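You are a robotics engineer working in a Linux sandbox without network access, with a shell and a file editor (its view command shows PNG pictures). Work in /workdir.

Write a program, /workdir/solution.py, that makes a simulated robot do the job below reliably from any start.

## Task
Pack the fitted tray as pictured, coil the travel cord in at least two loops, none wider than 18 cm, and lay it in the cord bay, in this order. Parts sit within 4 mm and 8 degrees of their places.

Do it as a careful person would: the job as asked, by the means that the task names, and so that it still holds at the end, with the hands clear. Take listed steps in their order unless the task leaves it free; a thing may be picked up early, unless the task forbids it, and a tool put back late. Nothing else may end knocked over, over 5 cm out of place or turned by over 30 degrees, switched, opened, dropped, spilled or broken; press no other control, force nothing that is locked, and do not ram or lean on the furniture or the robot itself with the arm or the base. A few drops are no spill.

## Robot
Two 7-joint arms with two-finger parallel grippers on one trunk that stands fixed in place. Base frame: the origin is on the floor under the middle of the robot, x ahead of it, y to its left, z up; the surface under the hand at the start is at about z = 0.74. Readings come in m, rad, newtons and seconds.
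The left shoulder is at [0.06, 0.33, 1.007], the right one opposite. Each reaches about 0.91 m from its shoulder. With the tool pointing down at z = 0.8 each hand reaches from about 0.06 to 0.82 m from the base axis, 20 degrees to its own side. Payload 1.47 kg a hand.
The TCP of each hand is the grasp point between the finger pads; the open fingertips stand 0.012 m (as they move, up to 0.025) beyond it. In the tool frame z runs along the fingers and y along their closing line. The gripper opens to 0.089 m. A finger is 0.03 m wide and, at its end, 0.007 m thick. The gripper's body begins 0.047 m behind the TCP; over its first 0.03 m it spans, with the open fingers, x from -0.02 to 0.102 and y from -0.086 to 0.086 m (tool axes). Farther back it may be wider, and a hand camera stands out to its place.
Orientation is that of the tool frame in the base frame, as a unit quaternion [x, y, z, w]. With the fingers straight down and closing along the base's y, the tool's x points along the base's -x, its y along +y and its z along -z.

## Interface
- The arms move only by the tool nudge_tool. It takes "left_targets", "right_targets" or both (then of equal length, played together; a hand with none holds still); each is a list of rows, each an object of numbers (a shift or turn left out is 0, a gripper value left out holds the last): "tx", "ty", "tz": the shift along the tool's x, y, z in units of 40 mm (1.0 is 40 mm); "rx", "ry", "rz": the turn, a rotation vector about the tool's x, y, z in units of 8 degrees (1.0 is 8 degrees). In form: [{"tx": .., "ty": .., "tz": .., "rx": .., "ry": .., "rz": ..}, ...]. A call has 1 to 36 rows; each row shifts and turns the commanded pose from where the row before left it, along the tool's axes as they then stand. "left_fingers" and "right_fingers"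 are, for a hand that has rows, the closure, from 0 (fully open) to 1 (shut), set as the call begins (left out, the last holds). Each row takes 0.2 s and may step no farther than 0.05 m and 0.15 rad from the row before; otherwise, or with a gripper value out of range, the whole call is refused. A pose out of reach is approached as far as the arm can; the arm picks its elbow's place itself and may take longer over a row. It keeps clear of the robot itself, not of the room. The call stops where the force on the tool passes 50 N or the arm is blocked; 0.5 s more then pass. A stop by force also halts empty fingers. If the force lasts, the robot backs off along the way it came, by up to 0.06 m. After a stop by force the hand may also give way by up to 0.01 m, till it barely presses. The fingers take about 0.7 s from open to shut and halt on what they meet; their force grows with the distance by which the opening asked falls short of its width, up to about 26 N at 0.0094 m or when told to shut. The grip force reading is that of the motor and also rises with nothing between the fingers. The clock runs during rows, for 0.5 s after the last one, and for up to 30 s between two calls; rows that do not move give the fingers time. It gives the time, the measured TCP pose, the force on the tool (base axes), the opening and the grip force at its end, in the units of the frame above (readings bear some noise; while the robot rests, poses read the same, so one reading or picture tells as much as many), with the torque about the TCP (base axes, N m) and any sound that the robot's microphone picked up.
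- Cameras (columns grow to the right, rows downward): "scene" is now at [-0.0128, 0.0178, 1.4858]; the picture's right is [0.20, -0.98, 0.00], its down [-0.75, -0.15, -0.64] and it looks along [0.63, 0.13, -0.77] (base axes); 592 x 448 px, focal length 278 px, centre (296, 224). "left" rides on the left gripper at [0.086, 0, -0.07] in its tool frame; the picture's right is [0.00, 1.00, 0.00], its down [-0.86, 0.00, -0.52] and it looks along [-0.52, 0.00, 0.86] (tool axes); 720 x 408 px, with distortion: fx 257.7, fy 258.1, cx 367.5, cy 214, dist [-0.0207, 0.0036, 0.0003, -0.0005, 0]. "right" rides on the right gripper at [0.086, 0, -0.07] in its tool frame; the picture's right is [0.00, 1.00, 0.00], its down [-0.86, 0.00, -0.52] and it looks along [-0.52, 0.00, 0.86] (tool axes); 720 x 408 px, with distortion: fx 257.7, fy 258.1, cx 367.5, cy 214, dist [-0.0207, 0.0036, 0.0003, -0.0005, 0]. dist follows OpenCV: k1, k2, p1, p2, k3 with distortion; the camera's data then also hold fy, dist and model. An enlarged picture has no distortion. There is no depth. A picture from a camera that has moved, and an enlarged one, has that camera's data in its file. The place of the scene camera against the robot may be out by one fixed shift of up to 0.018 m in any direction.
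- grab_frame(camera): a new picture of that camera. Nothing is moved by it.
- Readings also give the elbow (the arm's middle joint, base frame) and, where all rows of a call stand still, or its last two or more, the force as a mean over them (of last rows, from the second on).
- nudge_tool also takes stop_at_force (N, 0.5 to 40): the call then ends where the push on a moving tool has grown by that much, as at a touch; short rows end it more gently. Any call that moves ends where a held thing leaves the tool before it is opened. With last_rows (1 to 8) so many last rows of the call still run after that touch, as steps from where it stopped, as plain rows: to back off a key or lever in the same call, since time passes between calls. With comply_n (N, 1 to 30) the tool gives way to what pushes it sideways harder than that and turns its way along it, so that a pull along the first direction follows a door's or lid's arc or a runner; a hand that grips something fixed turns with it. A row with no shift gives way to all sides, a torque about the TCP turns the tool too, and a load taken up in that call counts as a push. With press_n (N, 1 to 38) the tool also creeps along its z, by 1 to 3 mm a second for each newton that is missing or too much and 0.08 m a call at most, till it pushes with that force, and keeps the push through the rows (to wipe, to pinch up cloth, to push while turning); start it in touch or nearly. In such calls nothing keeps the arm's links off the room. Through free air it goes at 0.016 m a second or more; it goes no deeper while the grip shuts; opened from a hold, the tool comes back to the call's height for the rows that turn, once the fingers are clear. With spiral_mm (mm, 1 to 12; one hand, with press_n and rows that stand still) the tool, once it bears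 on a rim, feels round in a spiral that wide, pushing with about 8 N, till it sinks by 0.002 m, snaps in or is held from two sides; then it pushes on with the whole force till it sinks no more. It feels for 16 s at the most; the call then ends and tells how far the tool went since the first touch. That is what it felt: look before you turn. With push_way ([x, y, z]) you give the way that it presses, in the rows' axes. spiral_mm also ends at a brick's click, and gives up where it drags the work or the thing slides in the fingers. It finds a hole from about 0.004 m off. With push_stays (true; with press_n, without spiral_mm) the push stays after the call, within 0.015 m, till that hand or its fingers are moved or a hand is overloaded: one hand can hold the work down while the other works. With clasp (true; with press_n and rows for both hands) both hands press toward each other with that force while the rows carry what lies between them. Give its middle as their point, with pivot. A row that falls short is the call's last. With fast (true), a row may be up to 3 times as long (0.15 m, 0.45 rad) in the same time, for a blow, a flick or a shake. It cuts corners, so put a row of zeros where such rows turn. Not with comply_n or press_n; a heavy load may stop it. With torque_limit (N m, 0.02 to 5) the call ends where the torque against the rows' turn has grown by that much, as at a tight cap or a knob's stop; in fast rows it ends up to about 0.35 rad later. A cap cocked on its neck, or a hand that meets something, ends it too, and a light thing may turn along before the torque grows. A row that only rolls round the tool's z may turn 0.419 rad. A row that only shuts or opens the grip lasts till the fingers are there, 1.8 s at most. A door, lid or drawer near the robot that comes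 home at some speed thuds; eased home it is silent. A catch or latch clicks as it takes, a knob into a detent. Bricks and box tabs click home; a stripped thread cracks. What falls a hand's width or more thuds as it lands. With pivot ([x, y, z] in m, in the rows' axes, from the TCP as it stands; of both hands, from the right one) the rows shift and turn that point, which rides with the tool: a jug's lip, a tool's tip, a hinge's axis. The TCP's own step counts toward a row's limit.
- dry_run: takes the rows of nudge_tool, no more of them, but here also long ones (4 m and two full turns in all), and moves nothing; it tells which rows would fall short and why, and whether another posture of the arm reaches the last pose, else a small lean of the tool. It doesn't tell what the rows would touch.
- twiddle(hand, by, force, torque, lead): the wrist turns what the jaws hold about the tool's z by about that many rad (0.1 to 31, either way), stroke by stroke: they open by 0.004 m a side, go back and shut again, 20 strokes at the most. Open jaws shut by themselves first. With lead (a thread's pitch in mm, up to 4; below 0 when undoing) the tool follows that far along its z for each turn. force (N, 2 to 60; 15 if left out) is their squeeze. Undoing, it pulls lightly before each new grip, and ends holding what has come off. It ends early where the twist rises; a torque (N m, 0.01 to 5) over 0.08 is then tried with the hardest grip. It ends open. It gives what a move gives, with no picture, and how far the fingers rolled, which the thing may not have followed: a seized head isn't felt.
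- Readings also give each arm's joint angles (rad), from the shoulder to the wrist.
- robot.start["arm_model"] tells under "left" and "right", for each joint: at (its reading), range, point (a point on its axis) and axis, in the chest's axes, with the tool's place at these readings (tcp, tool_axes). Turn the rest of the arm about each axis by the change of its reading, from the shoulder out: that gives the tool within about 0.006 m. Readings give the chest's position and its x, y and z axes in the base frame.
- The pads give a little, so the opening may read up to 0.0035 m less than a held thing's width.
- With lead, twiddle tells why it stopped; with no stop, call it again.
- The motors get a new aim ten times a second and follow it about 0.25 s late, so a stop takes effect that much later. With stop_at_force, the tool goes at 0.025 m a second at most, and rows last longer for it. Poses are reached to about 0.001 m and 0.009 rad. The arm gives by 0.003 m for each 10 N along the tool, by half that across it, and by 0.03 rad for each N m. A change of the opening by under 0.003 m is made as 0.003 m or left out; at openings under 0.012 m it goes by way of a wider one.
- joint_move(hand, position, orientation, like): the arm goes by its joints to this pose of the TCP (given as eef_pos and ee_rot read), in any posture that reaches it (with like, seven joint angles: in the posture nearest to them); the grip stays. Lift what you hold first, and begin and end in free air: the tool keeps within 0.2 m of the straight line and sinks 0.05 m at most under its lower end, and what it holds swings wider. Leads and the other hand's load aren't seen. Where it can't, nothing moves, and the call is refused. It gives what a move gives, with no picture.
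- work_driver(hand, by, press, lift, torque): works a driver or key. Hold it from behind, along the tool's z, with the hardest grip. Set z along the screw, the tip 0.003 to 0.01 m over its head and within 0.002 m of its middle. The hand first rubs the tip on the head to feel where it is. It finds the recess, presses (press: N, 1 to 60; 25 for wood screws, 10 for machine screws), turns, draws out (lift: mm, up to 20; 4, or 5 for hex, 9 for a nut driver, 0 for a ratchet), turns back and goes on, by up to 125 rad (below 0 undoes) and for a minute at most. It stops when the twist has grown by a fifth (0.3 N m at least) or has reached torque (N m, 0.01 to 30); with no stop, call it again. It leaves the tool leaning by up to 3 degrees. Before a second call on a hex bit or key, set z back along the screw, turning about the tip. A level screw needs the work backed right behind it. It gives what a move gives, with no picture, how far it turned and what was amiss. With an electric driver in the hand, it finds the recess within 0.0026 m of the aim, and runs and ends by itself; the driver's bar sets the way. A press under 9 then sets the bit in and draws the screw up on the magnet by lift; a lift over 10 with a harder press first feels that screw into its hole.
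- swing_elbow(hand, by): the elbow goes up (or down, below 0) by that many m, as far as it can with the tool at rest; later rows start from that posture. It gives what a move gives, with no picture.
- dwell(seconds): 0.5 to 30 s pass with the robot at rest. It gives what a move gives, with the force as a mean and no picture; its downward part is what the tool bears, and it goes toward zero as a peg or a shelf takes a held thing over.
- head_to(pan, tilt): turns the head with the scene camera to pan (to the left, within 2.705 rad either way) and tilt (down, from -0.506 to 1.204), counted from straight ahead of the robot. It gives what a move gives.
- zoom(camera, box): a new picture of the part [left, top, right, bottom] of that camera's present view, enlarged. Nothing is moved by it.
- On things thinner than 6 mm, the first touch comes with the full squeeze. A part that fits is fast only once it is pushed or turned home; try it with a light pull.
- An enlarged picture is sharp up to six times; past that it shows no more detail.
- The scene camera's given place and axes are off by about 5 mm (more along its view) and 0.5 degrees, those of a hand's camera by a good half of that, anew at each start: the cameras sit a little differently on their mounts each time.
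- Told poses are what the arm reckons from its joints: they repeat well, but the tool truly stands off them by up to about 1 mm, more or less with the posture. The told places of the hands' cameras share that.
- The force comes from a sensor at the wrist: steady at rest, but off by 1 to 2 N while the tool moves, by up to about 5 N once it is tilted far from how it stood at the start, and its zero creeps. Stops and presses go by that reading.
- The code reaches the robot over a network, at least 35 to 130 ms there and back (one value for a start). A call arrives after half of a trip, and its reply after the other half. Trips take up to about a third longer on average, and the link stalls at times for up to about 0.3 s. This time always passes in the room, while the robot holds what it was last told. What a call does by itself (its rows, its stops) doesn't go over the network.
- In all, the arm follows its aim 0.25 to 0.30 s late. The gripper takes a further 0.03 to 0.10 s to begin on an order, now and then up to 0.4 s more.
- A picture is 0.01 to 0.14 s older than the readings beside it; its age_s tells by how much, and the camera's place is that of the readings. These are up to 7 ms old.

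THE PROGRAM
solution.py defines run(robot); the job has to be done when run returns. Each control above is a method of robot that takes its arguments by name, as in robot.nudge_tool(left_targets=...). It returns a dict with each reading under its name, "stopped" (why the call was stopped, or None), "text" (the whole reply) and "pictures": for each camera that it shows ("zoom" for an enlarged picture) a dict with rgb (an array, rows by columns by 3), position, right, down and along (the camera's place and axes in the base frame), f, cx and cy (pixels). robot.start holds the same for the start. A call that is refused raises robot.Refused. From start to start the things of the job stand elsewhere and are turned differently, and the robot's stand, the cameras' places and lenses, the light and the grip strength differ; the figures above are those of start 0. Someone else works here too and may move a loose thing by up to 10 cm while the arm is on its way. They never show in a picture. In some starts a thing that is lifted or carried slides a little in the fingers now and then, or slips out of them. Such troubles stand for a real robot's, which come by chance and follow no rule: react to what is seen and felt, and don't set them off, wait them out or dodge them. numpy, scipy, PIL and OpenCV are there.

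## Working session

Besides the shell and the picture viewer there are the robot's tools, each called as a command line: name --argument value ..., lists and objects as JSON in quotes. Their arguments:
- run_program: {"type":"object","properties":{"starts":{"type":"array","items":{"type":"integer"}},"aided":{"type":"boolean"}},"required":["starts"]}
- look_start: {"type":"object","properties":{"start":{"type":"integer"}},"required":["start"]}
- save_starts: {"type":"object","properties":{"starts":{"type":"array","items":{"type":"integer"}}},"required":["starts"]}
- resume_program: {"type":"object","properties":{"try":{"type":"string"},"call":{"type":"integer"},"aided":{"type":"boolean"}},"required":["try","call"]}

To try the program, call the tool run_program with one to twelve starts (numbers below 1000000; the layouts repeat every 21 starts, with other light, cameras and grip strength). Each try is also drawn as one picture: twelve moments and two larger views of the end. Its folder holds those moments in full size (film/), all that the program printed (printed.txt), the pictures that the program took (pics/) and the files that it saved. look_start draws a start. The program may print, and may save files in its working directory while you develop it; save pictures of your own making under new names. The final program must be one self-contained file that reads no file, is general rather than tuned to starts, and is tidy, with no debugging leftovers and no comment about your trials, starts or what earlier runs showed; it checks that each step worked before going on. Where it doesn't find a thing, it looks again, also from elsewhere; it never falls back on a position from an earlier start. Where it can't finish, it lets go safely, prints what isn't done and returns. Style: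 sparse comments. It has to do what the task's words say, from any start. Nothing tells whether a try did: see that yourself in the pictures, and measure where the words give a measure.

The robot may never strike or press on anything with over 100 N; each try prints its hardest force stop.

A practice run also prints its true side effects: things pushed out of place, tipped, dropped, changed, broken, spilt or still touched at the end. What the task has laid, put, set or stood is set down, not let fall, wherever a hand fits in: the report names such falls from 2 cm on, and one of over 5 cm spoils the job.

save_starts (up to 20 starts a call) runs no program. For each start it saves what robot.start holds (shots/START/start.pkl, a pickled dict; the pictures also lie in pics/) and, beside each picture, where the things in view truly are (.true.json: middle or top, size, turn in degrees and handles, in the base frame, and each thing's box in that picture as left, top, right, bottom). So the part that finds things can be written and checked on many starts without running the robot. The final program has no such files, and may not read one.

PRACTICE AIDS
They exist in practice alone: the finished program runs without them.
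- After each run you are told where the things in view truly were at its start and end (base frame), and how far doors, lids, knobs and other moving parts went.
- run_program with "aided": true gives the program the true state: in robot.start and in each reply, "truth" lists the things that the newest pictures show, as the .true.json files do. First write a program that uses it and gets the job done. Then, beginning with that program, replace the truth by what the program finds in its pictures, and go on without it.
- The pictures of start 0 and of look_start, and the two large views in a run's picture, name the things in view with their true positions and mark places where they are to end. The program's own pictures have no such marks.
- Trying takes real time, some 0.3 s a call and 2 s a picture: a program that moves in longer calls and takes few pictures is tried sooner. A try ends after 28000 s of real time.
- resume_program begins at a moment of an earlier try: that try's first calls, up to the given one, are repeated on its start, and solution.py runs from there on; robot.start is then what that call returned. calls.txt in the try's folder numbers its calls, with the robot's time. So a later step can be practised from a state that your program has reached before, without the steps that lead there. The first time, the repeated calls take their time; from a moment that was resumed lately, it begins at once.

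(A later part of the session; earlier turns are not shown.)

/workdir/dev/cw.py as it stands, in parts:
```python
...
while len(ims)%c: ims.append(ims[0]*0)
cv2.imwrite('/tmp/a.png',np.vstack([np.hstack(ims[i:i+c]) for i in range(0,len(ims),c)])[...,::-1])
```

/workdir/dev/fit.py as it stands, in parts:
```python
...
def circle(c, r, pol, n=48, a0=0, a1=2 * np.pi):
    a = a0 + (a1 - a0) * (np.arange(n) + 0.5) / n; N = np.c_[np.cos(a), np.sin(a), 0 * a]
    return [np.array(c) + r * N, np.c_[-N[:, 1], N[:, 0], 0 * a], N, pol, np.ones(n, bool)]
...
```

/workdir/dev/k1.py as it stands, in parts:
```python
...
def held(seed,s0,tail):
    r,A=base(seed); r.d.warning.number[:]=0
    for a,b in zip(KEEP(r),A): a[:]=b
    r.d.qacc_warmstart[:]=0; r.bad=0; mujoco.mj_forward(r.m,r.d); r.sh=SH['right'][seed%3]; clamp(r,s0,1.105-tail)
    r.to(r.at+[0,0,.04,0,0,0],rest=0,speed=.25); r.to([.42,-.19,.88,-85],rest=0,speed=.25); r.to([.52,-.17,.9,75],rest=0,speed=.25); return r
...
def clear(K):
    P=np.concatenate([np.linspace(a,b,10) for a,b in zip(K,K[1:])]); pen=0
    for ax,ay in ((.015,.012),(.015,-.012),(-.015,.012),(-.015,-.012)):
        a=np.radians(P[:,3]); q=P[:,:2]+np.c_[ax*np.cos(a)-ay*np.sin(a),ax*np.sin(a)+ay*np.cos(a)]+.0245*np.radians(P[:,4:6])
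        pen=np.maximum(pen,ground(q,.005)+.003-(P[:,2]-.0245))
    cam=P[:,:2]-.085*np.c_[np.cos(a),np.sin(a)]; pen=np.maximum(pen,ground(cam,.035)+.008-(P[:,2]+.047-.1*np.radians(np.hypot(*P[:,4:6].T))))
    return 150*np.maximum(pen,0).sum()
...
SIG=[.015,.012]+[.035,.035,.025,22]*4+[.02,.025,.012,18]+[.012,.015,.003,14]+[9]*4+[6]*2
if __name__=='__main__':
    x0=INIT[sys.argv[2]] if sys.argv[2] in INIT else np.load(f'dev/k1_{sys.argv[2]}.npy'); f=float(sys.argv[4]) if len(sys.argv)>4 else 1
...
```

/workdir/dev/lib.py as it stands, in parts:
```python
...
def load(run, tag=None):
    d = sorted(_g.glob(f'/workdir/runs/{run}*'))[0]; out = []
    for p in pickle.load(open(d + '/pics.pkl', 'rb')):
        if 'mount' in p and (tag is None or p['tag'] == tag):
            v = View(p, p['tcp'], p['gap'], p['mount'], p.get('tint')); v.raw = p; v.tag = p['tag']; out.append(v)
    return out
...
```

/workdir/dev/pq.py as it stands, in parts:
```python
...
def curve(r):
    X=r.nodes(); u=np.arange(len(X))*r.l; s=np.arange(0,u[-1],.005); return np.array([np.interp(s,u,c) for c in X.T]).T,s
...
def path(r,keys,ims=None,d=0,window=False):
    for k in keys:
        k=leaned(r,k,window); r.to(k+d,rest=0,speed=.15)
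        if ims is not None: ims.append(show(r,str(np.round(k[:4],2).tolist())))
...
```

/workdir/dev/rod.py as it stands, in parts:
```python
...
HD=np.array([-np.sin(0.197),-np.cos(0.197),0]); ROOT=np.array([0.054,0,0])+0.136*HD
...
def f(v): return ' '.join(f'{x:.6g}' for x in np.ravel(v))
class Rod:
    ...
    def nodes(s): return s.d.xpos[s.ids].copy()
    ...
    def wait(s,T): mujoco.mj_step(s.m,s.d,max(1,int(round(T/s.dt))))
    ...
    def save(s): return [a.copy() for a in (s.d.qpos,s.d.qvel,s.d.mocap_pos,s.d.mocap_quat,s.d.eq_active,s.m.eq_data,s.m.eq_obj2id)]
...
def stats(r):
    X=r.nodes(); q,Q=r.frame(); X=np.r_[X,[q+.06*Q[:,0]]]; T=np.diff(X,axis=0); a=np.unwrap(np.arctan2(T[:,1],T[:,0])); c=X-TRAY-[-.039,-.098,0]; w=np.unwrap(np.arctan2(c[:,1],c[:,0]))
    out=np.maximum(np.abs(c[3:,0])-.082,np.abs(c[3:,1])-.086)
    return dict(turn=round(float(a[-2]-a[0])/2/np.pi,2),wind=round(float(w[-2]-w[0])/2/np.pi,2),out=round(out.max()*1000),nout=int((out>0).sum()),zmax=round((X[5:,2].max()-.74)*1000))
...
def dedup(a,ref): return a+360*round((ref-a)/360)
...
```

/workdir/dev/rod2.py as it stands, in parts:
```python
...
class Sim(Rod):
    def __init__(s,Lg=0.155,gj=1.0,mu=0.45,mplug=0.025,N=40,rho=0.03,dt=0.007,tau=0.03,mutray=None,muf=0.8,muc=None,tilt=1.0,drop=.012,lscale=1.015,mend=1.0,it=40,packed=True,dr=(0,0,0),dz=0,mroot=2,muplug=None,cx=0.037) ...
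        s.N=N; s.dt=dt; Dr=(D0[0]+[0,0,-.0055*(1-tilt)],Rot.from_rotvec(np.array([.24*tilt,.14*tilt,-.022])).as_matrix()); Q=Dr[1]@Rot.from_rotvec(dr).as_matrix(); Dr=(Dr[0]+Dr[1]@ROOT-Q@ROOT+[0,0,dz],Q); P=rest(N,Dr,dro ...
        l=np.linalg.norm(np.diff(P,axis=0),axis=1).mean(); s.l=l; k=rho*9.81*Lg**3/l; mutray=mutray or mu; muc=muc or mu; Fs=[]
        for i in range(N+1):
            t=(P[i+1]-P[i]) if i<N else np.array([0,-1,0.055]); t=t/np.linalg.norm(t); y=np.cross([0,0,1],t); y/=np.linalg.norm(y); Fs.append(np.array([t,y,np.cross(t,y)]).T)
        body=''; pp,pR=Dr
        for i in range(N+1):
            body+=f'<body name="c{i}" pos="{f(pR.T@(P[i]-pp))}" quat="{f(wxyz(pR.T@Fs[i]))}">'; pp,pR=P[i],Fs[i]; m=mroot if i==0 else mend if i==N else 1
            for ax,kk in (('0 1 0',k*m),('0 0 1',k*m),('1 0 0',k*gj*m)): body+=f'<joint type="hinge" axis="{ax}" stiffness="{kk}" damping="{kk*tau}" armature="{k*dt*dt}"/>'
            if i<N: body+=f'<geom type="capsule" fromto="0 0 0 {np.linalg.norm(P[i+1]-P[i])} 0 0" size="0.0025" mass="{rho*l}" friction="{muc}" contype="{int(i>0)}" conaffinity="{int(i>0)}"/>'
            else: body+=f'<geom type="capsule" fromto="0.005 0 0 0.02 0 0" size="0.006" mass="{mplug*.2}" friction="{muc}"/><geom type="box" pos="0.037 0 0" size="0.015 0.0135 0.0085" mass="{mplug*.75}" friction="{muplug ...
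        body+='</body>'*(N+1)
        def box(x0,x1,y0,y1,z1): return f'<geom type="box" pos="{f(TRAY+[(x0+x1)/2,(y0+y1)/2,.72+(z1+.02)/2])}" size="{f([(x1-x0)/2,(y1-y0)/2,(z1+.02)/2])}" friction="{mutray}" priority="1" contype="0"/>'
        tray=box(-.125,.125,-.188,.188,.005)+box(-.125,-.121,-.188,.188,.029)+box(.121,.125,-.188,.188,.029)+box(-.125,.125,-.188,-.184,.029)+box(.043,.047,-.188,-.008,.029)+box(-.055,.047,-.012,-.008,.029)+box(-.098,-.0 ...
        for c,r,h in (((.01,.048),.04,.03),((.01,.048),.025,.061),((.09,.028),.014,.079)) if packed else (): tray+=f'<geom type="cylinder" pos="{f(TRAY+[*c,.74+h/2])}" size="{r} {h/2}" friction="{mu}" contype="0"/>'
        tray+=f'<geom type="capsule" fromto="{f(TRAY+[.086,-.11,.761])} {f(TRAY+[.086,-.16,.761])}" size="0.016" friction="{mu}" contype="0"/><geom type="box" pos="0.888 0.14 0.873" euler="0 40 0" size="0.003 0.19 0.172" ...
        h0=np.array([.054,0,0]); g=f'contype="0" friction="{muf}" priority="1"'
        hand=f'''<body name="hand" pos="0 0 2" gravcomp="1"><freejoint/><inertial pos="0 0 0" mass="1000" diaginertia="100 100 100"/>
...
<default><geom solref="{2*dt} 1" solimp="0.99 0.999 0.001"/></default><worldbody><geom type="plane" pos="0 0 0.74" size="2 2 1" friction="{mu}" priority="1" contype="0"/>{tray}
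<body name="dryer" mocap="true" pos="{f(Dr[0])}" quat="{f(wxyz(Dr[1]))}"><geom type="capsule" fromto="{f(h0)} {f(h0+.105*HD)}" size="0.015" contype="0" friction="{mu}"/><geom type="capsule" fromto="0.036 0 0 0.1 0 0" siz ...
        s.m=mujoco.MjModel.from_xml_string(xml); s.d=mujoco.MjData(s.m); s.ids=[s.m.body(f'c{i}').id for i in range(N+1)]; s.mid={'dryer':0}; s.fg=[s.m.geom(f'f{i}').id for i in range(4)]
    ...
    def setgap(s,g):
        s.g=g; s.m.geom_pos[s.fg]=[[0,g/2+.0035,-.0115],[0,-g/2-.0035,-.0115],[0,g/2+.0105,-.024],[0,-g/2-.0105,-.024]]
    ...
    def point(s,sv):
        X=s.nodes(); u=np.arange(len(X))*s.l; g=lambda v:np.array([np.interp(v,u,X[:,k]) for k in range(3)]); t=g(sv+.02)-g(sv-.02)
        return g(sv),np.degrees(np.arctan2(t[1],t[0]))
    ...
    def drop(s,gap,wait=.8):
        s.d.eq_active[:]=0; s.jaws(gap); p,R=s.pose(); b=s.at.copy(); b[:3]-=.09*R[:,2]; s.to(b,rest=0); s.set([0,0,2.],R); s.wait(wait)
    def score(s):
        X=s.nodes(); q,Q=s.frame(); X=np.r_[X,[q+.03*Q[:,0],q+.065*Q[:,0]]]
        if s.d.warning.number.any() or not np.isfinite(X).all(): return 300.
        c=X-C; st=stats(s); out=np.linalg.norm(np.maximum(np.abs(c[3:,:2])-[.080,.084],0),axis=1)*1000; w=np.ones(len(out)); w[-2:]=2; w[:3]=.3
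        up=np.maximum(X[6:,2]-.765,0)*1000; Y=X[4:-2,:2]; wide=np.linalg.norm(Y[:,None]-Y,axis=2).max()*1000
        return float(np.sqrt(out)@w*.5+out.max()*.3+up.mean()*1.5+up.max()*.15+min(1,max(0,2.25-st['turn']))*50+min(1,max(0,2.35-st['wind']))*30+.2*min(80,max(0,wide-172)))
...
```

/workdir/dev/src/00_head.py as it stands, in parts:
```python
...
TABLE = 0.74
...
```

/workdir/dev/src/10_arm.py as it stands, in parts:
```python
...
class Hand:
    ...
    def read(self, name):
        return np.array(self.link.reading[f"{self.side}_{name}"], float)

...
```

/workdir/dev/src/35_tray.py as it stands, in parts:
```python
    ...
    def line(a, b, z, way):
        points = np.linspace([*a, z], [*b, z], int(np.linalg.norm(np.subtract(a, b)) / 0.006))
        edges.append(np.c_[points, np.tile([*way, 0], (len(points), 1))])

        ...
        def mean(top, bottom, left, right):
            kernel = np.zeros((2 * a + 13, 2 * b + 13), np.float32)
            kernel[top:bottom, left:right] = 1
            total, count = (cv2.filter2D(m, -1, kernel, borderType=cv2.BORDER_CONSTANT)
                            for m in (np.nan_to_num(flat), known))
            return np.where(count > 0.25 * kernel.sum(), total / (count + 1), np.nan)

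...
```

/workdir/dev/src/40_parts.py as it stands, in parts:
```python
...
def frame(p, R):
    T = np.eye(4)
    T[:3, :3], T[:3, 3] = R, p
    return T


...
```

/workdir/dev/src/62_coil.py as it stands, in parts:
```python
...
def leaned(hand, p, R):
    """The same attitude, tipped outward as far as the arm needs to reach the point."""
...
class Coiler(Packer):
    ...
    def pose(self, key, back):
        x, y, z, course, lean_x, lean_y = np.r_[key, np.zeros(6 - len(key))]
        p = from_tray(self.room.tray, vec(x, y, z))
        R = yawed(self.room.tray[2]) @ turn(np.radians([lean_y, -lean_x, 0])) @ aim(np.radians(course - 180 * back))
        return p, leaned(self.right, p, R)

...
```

```bash
cd /workdir
cat > dev/m1.py <<'E'
import sys; _A=sys.argv[1:]; sys.argv=sys.argv[:1]
from k1 import *
sys.argv+=_A
T6=np.r_[TRAY[:2],0,0,0,0]
def K6(k): return np.r_[k,np.zeros(6-len(k))]+T6
def tile(r,txt='',S=520):
    X=r.nodes()-TRAY; q,Q=r.frame(); q=q-TRAY; im=np.full((int(.40*S),int(.43*S),3),255,np.uint8); top=lambda p:(int((.13-p[1])*S),int((.14-p[0])*S))
    for a,b in (((-.123,-.186),(.123,.186)),((.045,-.186),(.045,-.01)),((-.055,-.01),(.045,-.01))): cv2.rectangle(im,top(a),top(b),(200,170,120),1)
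    for c,rr in (((.01,.048),.04),((.09,.028),.014)): cv2.circle(im,top(c),int(rr*S),(150,150,150),1)
    cv2.line(im,top(D1[0]-TRAY+[.054,0,0]),top(D1[0]-TRAY+ROOT),(190,190,190),10)
    X=np.r_[X,[q+.068*Q[:,0]]]
    for i in np.argsort(X[1:,2]+X[:-1,2]):
        z=(X[i,2]+X[i+1,2])/2; c=(0,0,0) if z<.758 else (0,150,0) if z<.769 else (255,140,0) if z<.79 else (255,0,0) if z<.85 else (0,0,255)
        cv2.line(im,top(X[i]),top(X[i+1]),c,6 if i==len(X)-2 else 2,cv2.LINE_AA)
    for s in (.15,.3,.45): cv2.circle(im,top(r.point(s)[0]-TRAY),3,(0,200,200),-1)
    p,R=r.pose()
    if p[2]<1.9: p=p-TRAY+.0245*R[:,2]; cv2.circle(im,top(p),5,(200,0,200),1); cv2.line(im,top(p),top(p+.03*R[:,0]),(200,0,200),1)
    cv2.putText(im,txt,(3,12),0,.4,(0,0,0),1,cv2.LINE_AA); cv2.rectangle(im,(0,0),im.shape[1::-1],(0,0,0),1); return im
def go(r,keys,ims=None,speed=.15):
    for k in keys:
        r.to(leaned(r,K6(k)),rest=0,speed=speed)
        if ims is not None: ims.append(tile(r,' '.join(f'{v:.3g}' for v in k[:4]).replace('0.','.')))
def end(r,ims=None):
    h=r.score(); r.drop(.02,.6); s=r.score()
    if ims is not None: ims.append(tile(r,'%.0f %.0f t%.2f'%(h,s,stats(r)['turn'])))
    return h,s
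def page(rows,out='/tmp/a.png'):
    n=max(map(len,rows)); z=rows[0][0]*0+255; cv2.imwrite(out,np.vstack([np.hstack(list(r)+[z]*(n-len(r))) for r in rows])[...,::-1])
if __name__=='__main__':
    W=[(0.068,-0.187,0.893,100,0.5,8.5),(0.038,-0.042,0.946,105,1,17),(-0.026,0.012,0.90,152,10,10.5),(-0.177,-0.016,0.892,221,19,4),(-0.143,-0.002,0.835,362,8,-2.5),(-0.052,-0.151,0.777,350,-3.5,-9)]
    PULL=[(.06,-.17,.9,100),(.02,.03,.93,170),(-.10,.02,.92,240),(-.11,-.2,.86,280),(-.09,-.2,.81,300),(-.05,-.16,.777,350)]
    FAR=[(.09,-.17,.86,90),(.09,.05,.90,160),(-.03,.07,.90,230),(-.05,-.05,.86,300),(.03,-.13,.82,370),(-.03,-.16,.777,370)]
    rows=[]
    for K,seed,s0 in ((W,0,.64),(W,1,.64),(PULL,0,.64),(PULL,0,.58),(FAR,0,.64),(FAR,0,.58)):
        r=held(seed,s0,.05); I=[tile(r)]; go(r,K,I); end(r,I); rows.append(I)
    page(rows)
E
time python3 dev/m1.py
```

```text
real	0m8.813s
user	0m8.655s
sys	0m0.076s
```

View /tmp/a.png

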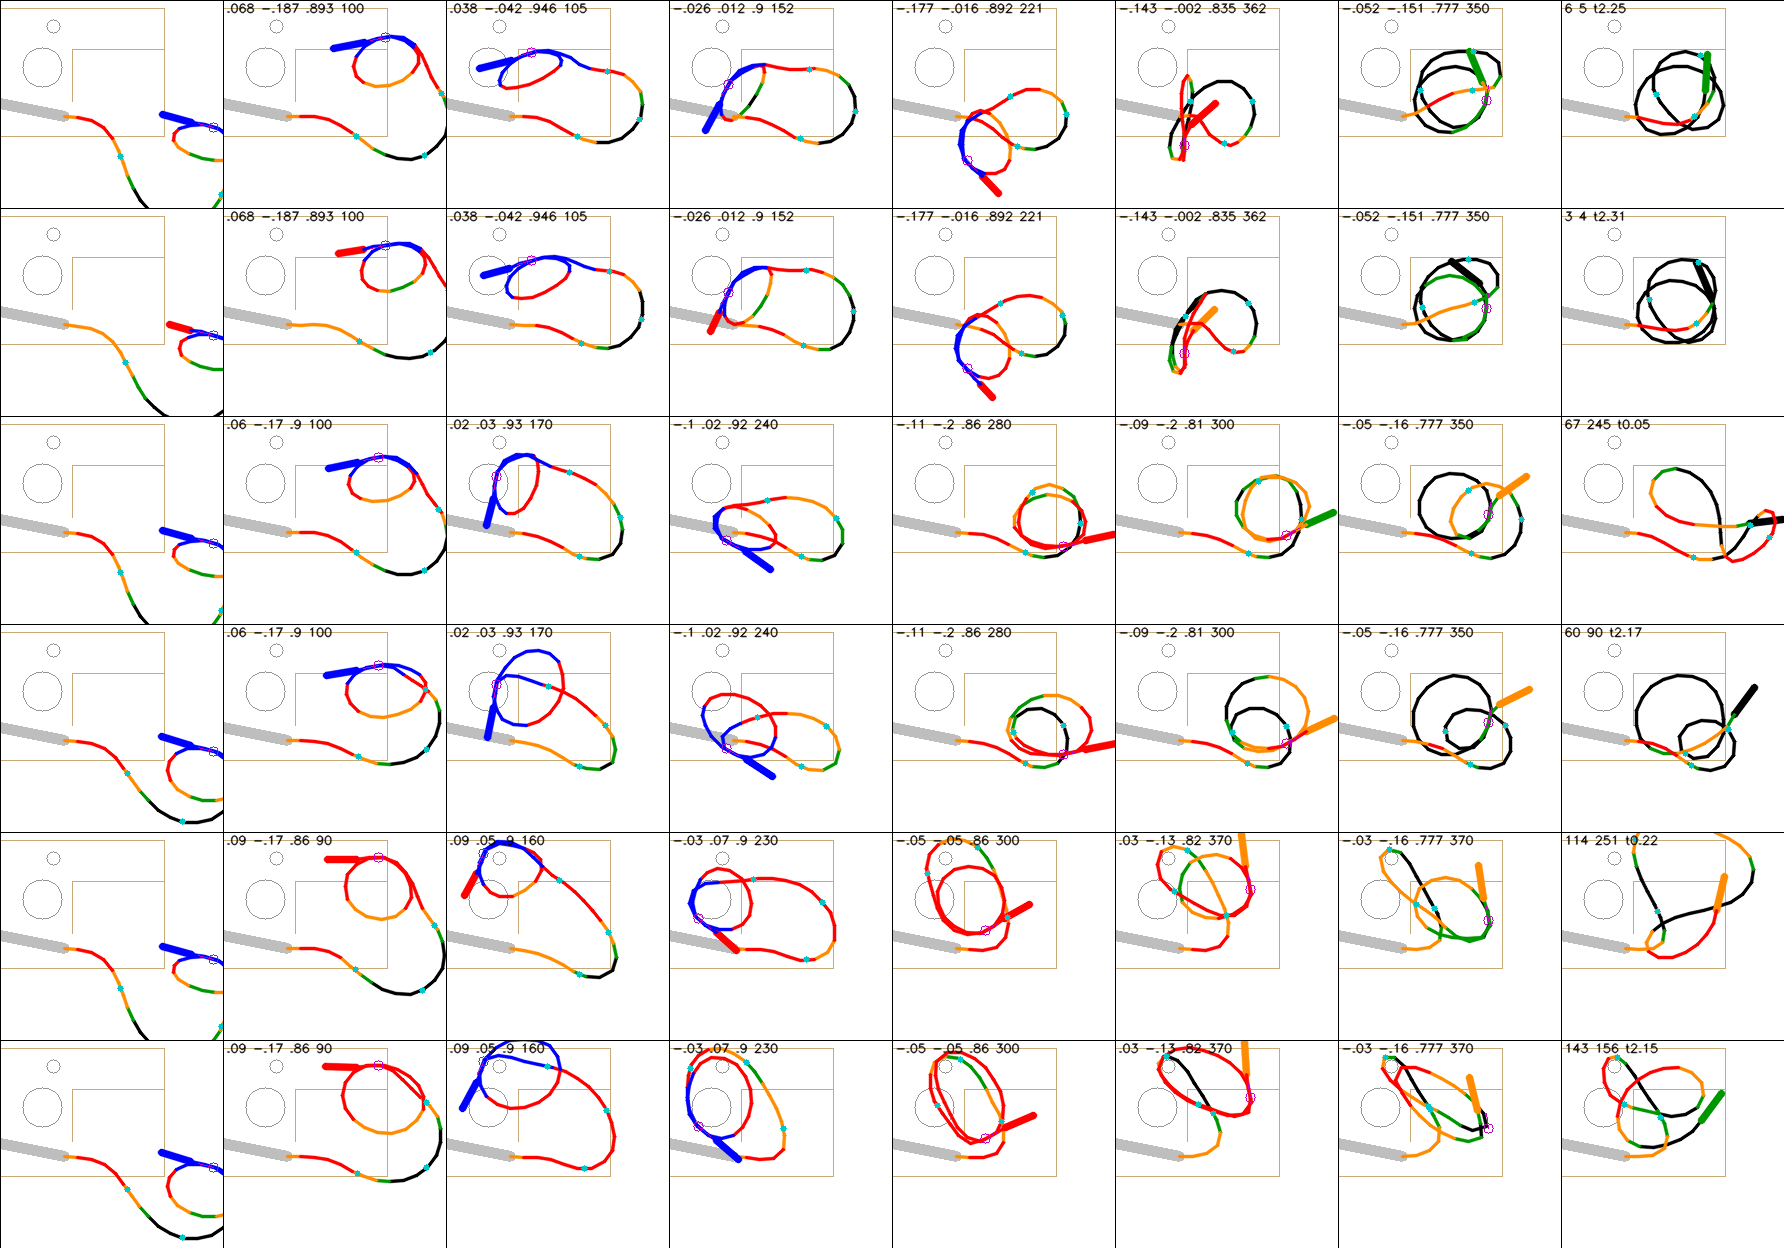

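```bash
cd /workdir && cat > dev/m2.py <<'E'
from m1 import *
import rod2
def go_f(s,a,b,speed=.2,rest=.1):
    a=np.r_[a,np.zeros(6-len(a))]; b=np.r_[b,np.zeros(6-len(b))]; T=max(np.linalg.norm(b[:3]-a[:3])/speed,abs(b[3]-a[3])/(speed*450),.2); K=max(2,int(T/s.dt/8))
    P=a+(b-a)*(np.arange(K+1)/K)[:,None]; Q=Rot.from_rotvec(np.radians(np.c_[P[:,5],-P[:,4],0*P[:,0]]))*Rot.from_euler('Z',np.radians(P[:,3])[:,None])*Rot.from_rotvec([np.pi,0,0])
    W=(Q[:-1].inv()*Q[1:]).as_rotvec()/(8*s.dt); q=np.roll(Q.as_quat(),1,1); v=(b-a)[:3]/(K*8*s.dt); d=s.d
    for i in range(K):
        d.qpos[-7:-4]=P[i,:3]; d.qpos[-4:]=q[i]; d.qvel[-6:-3]=v; d.qvel[-3:]=W[i]; mujoco.mj_step(s.m,d,8)
        s.F.append((d.qfrc_constraint[-6],d.qfrc_constraint[-5],d.qfrc_constraint[-4],np.abs(d.qvel[:-6]).max()))
    d.qpos[-7:-4]=P[-1,:3]; d.qpos[-4:]=q[-1]; d.qvel[-6:]=0; s.wait(rest); s.at=b
rod2.Sim.go=go_f; rod2.Sim.F=[]
START=(.07,-.17,.90,100)
NW=14
@functools.lru_cache(None)
def ready(seed,i0,it):
    r=held(seed,i0*.01,it*.01); go(r,[START],speed=.2); r.wait(.2); return r,[a.copy() for a in KEEP(r)],r.at.copy(),r.g
def begin(seed,s0,tail):
    r,A,at,g=ready(seed,int(round(s0*100)),int(round(tail*100))); r.d.warning.number[:]=0
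    for a,b in zip(KEEP(r),A): a[:]=b
    r.d.qacc_warmstart[:]=0; r.bad=0; r.at=at.copy(); r.setgap(g); r.sh=SH['right'][seed%3]; mujoco.mj_forward(r.m,r.d); r.F=[]; return r
def force(r):
    F=np.array(r.F); k=np.ones(4)/4; return np.hypot(np.convolve(F[:,0],k,'same'),np.convolve(F[:,1],k,'same')).max()
def play(x,seed,ims=None,noise=1.,gen=0):
    x=np.array(x); g=np.random.default_rng(seed+1000*gen); s0=np.clip(x[0],.56,.68); r=begin(seed,s0+noise*np.clip(g.normal()*.009,-.016,.016),.05+.01*(seed%3-1)*(seed%2)); K=x[1:].reshape(-1,6).copy()
    r.bad+=300*abs(s0-x[0])+1000*max(0,K[-1,2]-.785)+max(0,np.hypot(*K[-1,4:])-15)+np.maximum(0,K[:,3]-395).sum()+clear(np.r_[[r.at],K+T6])
    K[:,2]=np.maximum(K[:,2],.773); K[:,:2]+=noise*g.normal(size=2)*.002; K[:,3]+=noise*g.normal()*4; K[:,4:]+=noise*g.normal(size=2)*3
    go(r,K,ims,.17); r.wait(.1); r.f=force(r); r.h,r.s=end(r,ims); return r
def value(r): return .55*min(r.h,120)+.45*min(r.s,90)+r.bad+min(30,15*max(0,r.f-.7))
def cost(x,gen): return np.mean([value(play(x,(NE*gen+k)%NW,gen=gen)) for k in range(NE)])
NE=int(os.environ.get('NE',2))
def mk(s0,*K): return np.r_[s0,np.ravel([K6(k)-T6 for k in K])]
INIT={'mid':mk(.62,(.07,.04,.91,160),(-.04,.06,.90,225),(-.09,-.02,.86,270),(-.08,-.11,.83,310),(-.05,-.15,.80,350),(-.04,-.155,.777,355)),
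 'low':mk(.62,(.07,.04,.89,160),(-.04,.08,.87,215),(-.13,.03,.83,260),(-.12,-.06,.80,290),(-.08,-.13,.79,330),(-.04,-.155,.777,360)),
 'high':mk(.62,(.04,-.02,1.0,170),(-.04,0,1.0,260),(-.05,-.07,.95,330),(-.02,-.11,.88,370),(-.02,-.14,.82,370),(-.04,-.155,.777,360)),
 'far':mk(.64,(.09,.04,.90,160),(-.03,.05,.89,230),(-.07,-.08,.85,290),(-.02,-.15,.82,350),(.02,-.15,.80,385),(-.03,-.155,.777,370))}
def sig(n): return np.r_[.015,np.ravel([[.028,.028,.02,16,8,8]]*(n-2)+[[.018,.018,.01,14,7,7],[.01,.01,.003,12,5,5]])]
def get(n): return INIT[n] if n in INIT else np.load(f'dev/m2_{n}.npy') if not n.startswith('/') else np.array(eval(open(n).readlines()[-1].split(' ',5)[5]))
if __name__=='__main__':
    if sys.argv[1]=='v':
        x=get(sys.argv[2]); rows=[]; ends=[]; print(x[0].round(3),x[1:].reshape(-1,6).round(3).tolist())
        for n,seed in enumerate(eval(sys.argv[3])):
            I=[]; r=play(x,seed,I,gen=777); print(seed,round(r.h),round(r.s),round(r.bad),'f%.1f'%r.f,end=' | ')
            if n<int(sys.argv[4]): rows.append(I)
            else: ends+=I[-1:]
        page(rows+[ends[i:i+8] for i in range(0,len(ends),8)])
    else:
        x0=get(sys.argv[2]); f=float(sys.argv[4]) if len(sys.argv)>4 else 1
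        x,b=cma(cost,x0,sig(len(x0)//6)*f,900,lam=int(os.environ.get('LAM',20)),T=float(sys.argv[1]),seed=int(time.time())%1000); np.save(f'dev/m2_{sys.argv[3]}.npy',x)
E
cat > /tmp/t.py <<'E'
import sys; sys.path.insert(0,'dev')
from m2 import *
rows=[]
for n in INIT:
    I=[]; t=time.time(); r=play(INIT[n],0,I,noise=0); rows.append(I); print(n,r.h,r.s,r.bad,r.f,time.time()-t)
I=[]; r=play(mk(.64,(0.038,-0.042,0.946,105,1,17),(-0.026,0.012,0.90,152,10,10.5),(-0.177,-0.016,0.892,221,19,4),(-0.143,-0.002,0.835,362,8,-2.5),(-.0975,-.076,.806,356,2,-6),(-0.052,-0.151,0.777,350,-3.5,-9)),0,I,noise=0); rows.append(I); print(r.h,r.s,r.f)
page(rows)
E
python3 /tmp/t.py
```

```text
mid 111.96111093298727 144.2417330473591 0.0 2.5833279296678633 2.6343603134155273
low 66.56699657233361 129.68009208593446 0.44999999999998375 3.892220379134572 0.39020323753356934
high 74.8874614977448 200.00423740942549 0.0 2.125896704071839 0.4060375690460205
far 78.43650407521726 79.08939976666673 0.0 1.4740813937987356 0.808647632598877
7.313777506406915 6.885029635011137 6.3865361518649175
```

View /tmp/a.png

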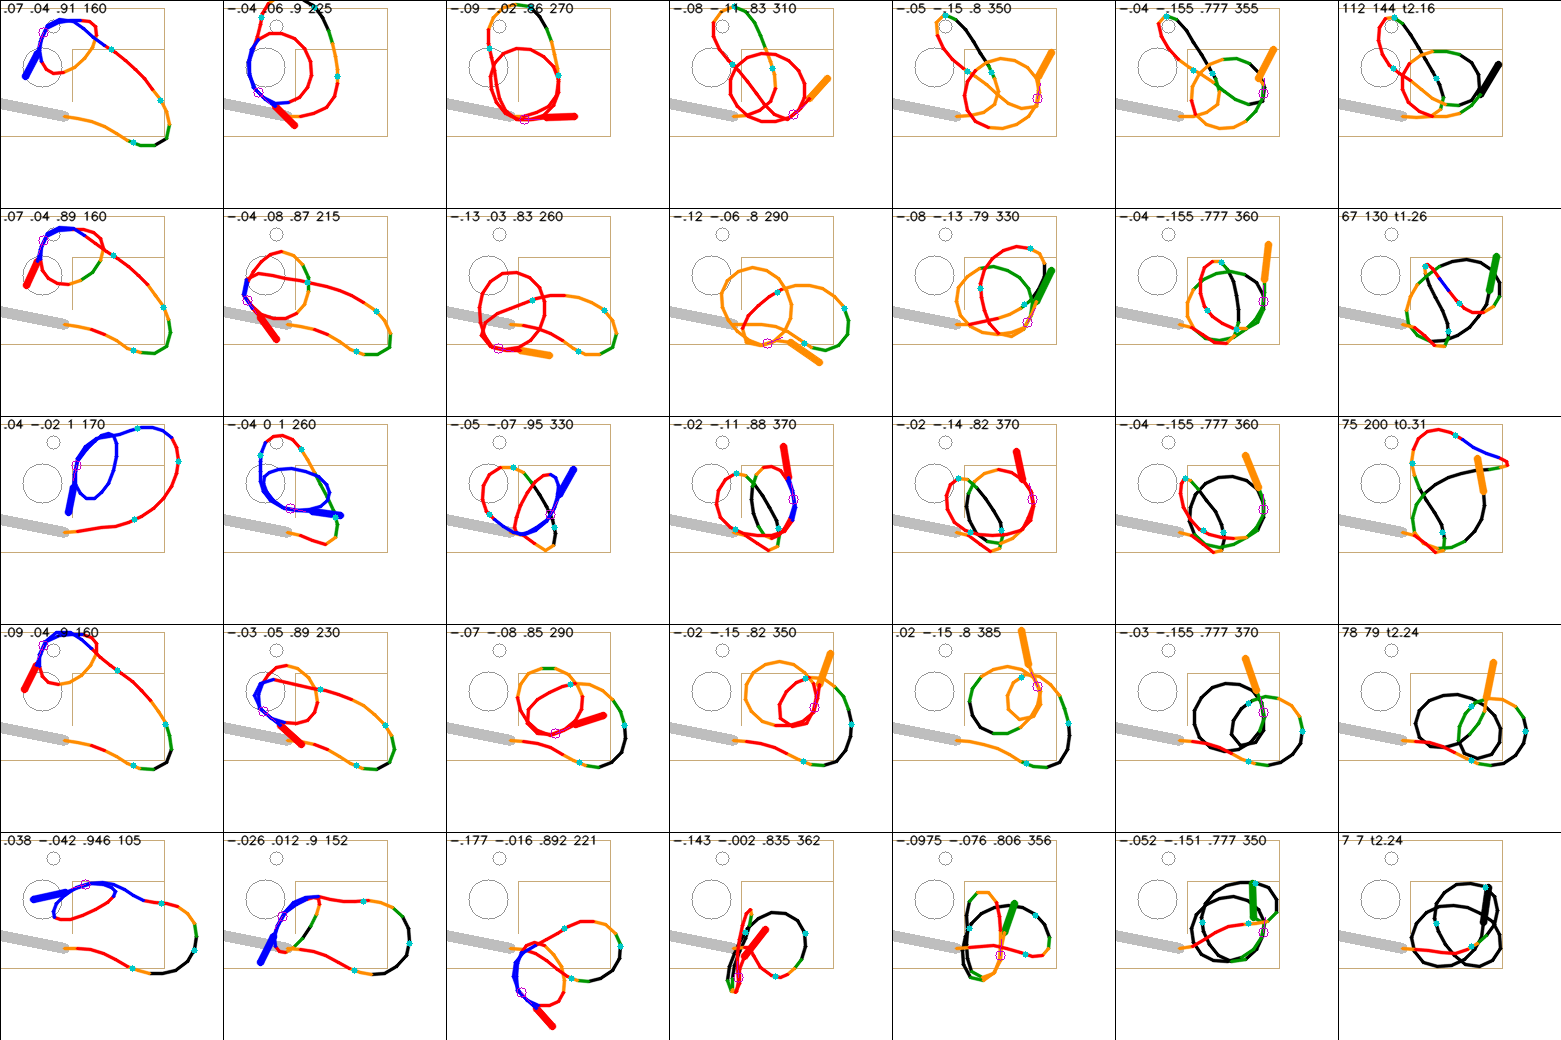

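```bash
cd /workdir && python3 - <<'E'
s=open('dev/rod2.py').read()
s=s.replace('''contype="{int(i>0)}" conaffinity="{int(i>0)}"/>''','''contype="1" conaffinity="1"/>''')
s=s.replace('''<geom type="capsule" fromto="0.036 0 0 0.1 0 0" size="0.035" contype="0" friction="{mu}"/>{body}</body>{hand}</worldbody>''','''<geom type="capsule" fromto="{f(h0+.11*HD)} {f(h0+.134*HD)}" size="0.0055" contype="0" friction="{mu}"/><geom type="capsule" fromto="0.036 0 0 0.1 0 0" size="0.035" contype="0" friction="{mu}"/>{body}</body>{hand}</worldbody><contact><exclude body1="dryer" body2="c0"/></contact>''')
open('dev/rod2.py','w').write(s)
E
python3 /tmp/t.py; timeout 560 python3 dev/m2.py 500 high high1 > /tmp/high1.log; cut -c1-30 /tmp/high1.log | awk 'NR%3==0'
```

```text
mid 112.5738108441215 145.3080058603302 0.0 2.6886830196949343 2.59496808052063
low 84.78407327370972 143.11862746447207 0.44999999999998375 3.737789946785076 0.37311625480651855
high 75.01061035149066 207.68349895294665 0.0 2.0936154099092805 0.3775510787963867
far 50.586948172223266 78.95318387694826 0.0 0.7568002964050385 0.7401289939880371
26.96579134357352 54.749582242234 10.519881221001599
2 59.54 104.33 s 0.86 [0.622, 
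5 43.64 71.13 s 0.81 [0.633, 0
8 57.78 100.16 s 0.78 [0.65, 0
11 19.62 64.93 s 0.78 [0.659, 
14 36.63 79.5 s 0.81 [0.663, 0
17 28.63 68.11 s 0.86 [0.663, 
20 16.97 66.96 s 0.86 [0.668, 
23 16.15 52.66 s 0.86 [0.669, 
26 41.81 60.49 s 0.82 [0.665, 
29 28.59 60.33 s 0.78 [0.671, 
32 15.61 54.48 s 0.7 [0.667, 0
35 17.28 56.42 s 0.64 [0.662, 
38 18.77 65.64 s 0.6 [0.651, 0
41 30.07 59.69 s 0.59 [0.645, 
44 3.23 40.08 s 0.56 [0.65, 0.
```

```bash
cd /workdir && python3 dev/m2.py v high1 "range(14)" 4; (nohup python3 dev/m2.py 900 high1 high2 0.6 > /tmp/high2.log 2>&1 &)
```

```text
0.652 [[0.104, -0.101, 0.949, 189.034, 4.736, -6.218], [-0.033, -0.043, 0.983, 229.164, -0.21, 9.593], [-0.152, -0.099, 0.913, 301.309, 14.869, 2.822], [-0.062, -0.08, 0.845, 370.475, 1.721, -24.878], [-0.039, -0.132, 0.82, 368.308, 2.348, 28.759], [-0.039, -0.152, 0.777, 364.008, 0.611, 5.019]]
0 20 22 2 f0.7 | 1 21 35 2 f1.1 | 2 70 138 0 f2.0 | 3 43 54 1 f2.2 | 4 11 15 3 f0.4 | 5 11 98 0 f1.1 | 6 30 48 2 f1.3 | 7 17 4 2 f0.4 | 8 2 12 0 f0.6 | 9 37 45 2 f2.3 | 10 10 6 0 f2.3 | 11 35 37 0 f0.8 | 12 28 26 2 f0.9 | 13 14 5 0 f0.8 | 
```

View /tmp/a.png

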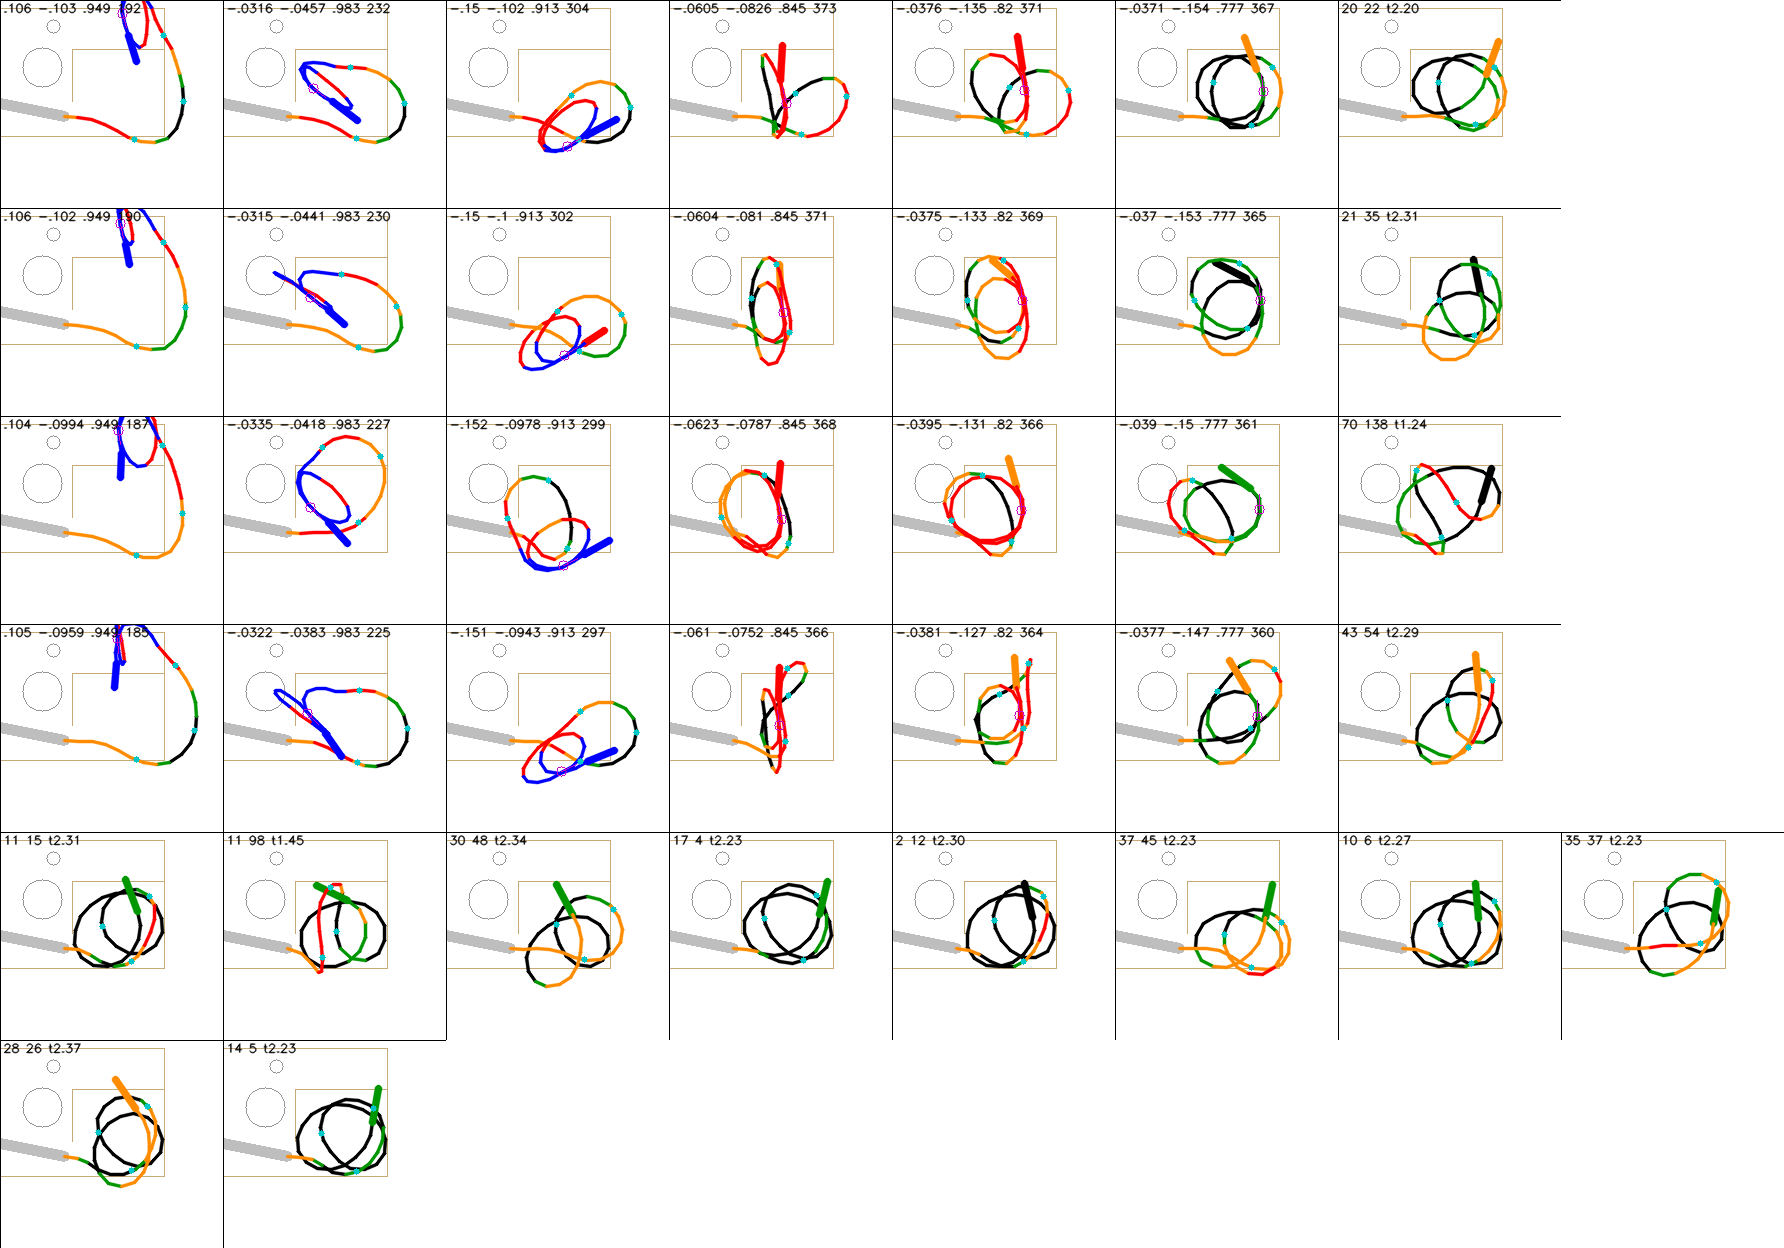

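```bash
cd /workdir && pkill -f m2.py
sed -i 's/def tile(r,txt=.., *S=520):/def tile(r,txt="",S=480):/; s/im=np.full((int(.40\*S),int(.43\*S),3)/im=np.full((int(.47*S),int(.46*S),3)/; s/top=lambda p:(int((.13-p\[1\])\*S),int((.14-p\[0\])\*S))/top=lambda p:(int((.10-p[1])*S),int((.10-p[0])*S))/' dev/m1.py
cat > dev/m3.py <<'E'
from m2 import *
@functools.lru_cache(None)
def ready0(seed,i0,it):
    r=held(seed,i0*.01,it*.01); r.wait(.2); return r,[a.copy() for a in KEEP(r)],r.at.copy(),r.g
def begin(seed,s0,tail):
    r,A,at,g=ready0(seed,int(round(s0*100)),int(round(tail*100))); r.d.warning.number[:]=0
    for a,b in zip(KEEP(r),A): a[:]=b
    r.d.qacc_warmstart[:]=0; r.bad=0; r.at=at.copy(); r.setgap(g); r.sh=SH['right'][seed%3]; mujoco.mj_forward(r.m,r.d); r.F=[]; return r
def lower(r):
    """the lower strand under the fingers: s, offset to the left, angle, height"""
    X,s=curve(r); p,R=r.pose(); p=p+.0245*R[:,2]; m=(s>.08)&(s<.4); i=np.flatnonzero(m)[np.linalg.norm(X[m,:2]-p[:2],axis=1).argmin()]; t=X[i+3]-X[i-3]; t/=np.linalg.norm(t[:2]); d=X[i]-p
    return s[i],d[1]*t[0]-d[0]*t[1],dedup(np.degrees(np.arctan2(t[1],t[0]))-r.at[3],0),X[i,2]-.74
if __name__=='__main__':
    rows=[]
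    A=[(-.07,-.17,.88,130),(-.13,-.09,.85,190),(-.2,-.1,.80,235),(-.21,-.12,.775,245)]
    B=[(-.13,-.2,.86,130),(-.2,-.12,.83,190),(-.23,-.1,.79,220),(-.2,-.1,.775,230)]
    for K,seed in ((A,0),(A,1),(A,2),(B,0),(B,1),(B,2)):
        r=begin(seed,.63,.05); I=[tile(r)]; go(r,K,I); r.wait(.3); print(np.round(lower(r),3)); rows.append(I)
    page([rows[i]+rows[i+3][1:] for i in range(3)])
E
python3 dev/m3.py
```

```text
[0.185 0.051 3.693 0.008]
[ 0.18   0.048 -5.559  0.013]
[0.175 0.049 4.08  0.01 ]
[ 0.19   0.053 -3.453  0.015]
[ 0.18   0.063 -3.664  0.023]
[ 0.185  0.064 -1.227  0.022]
```

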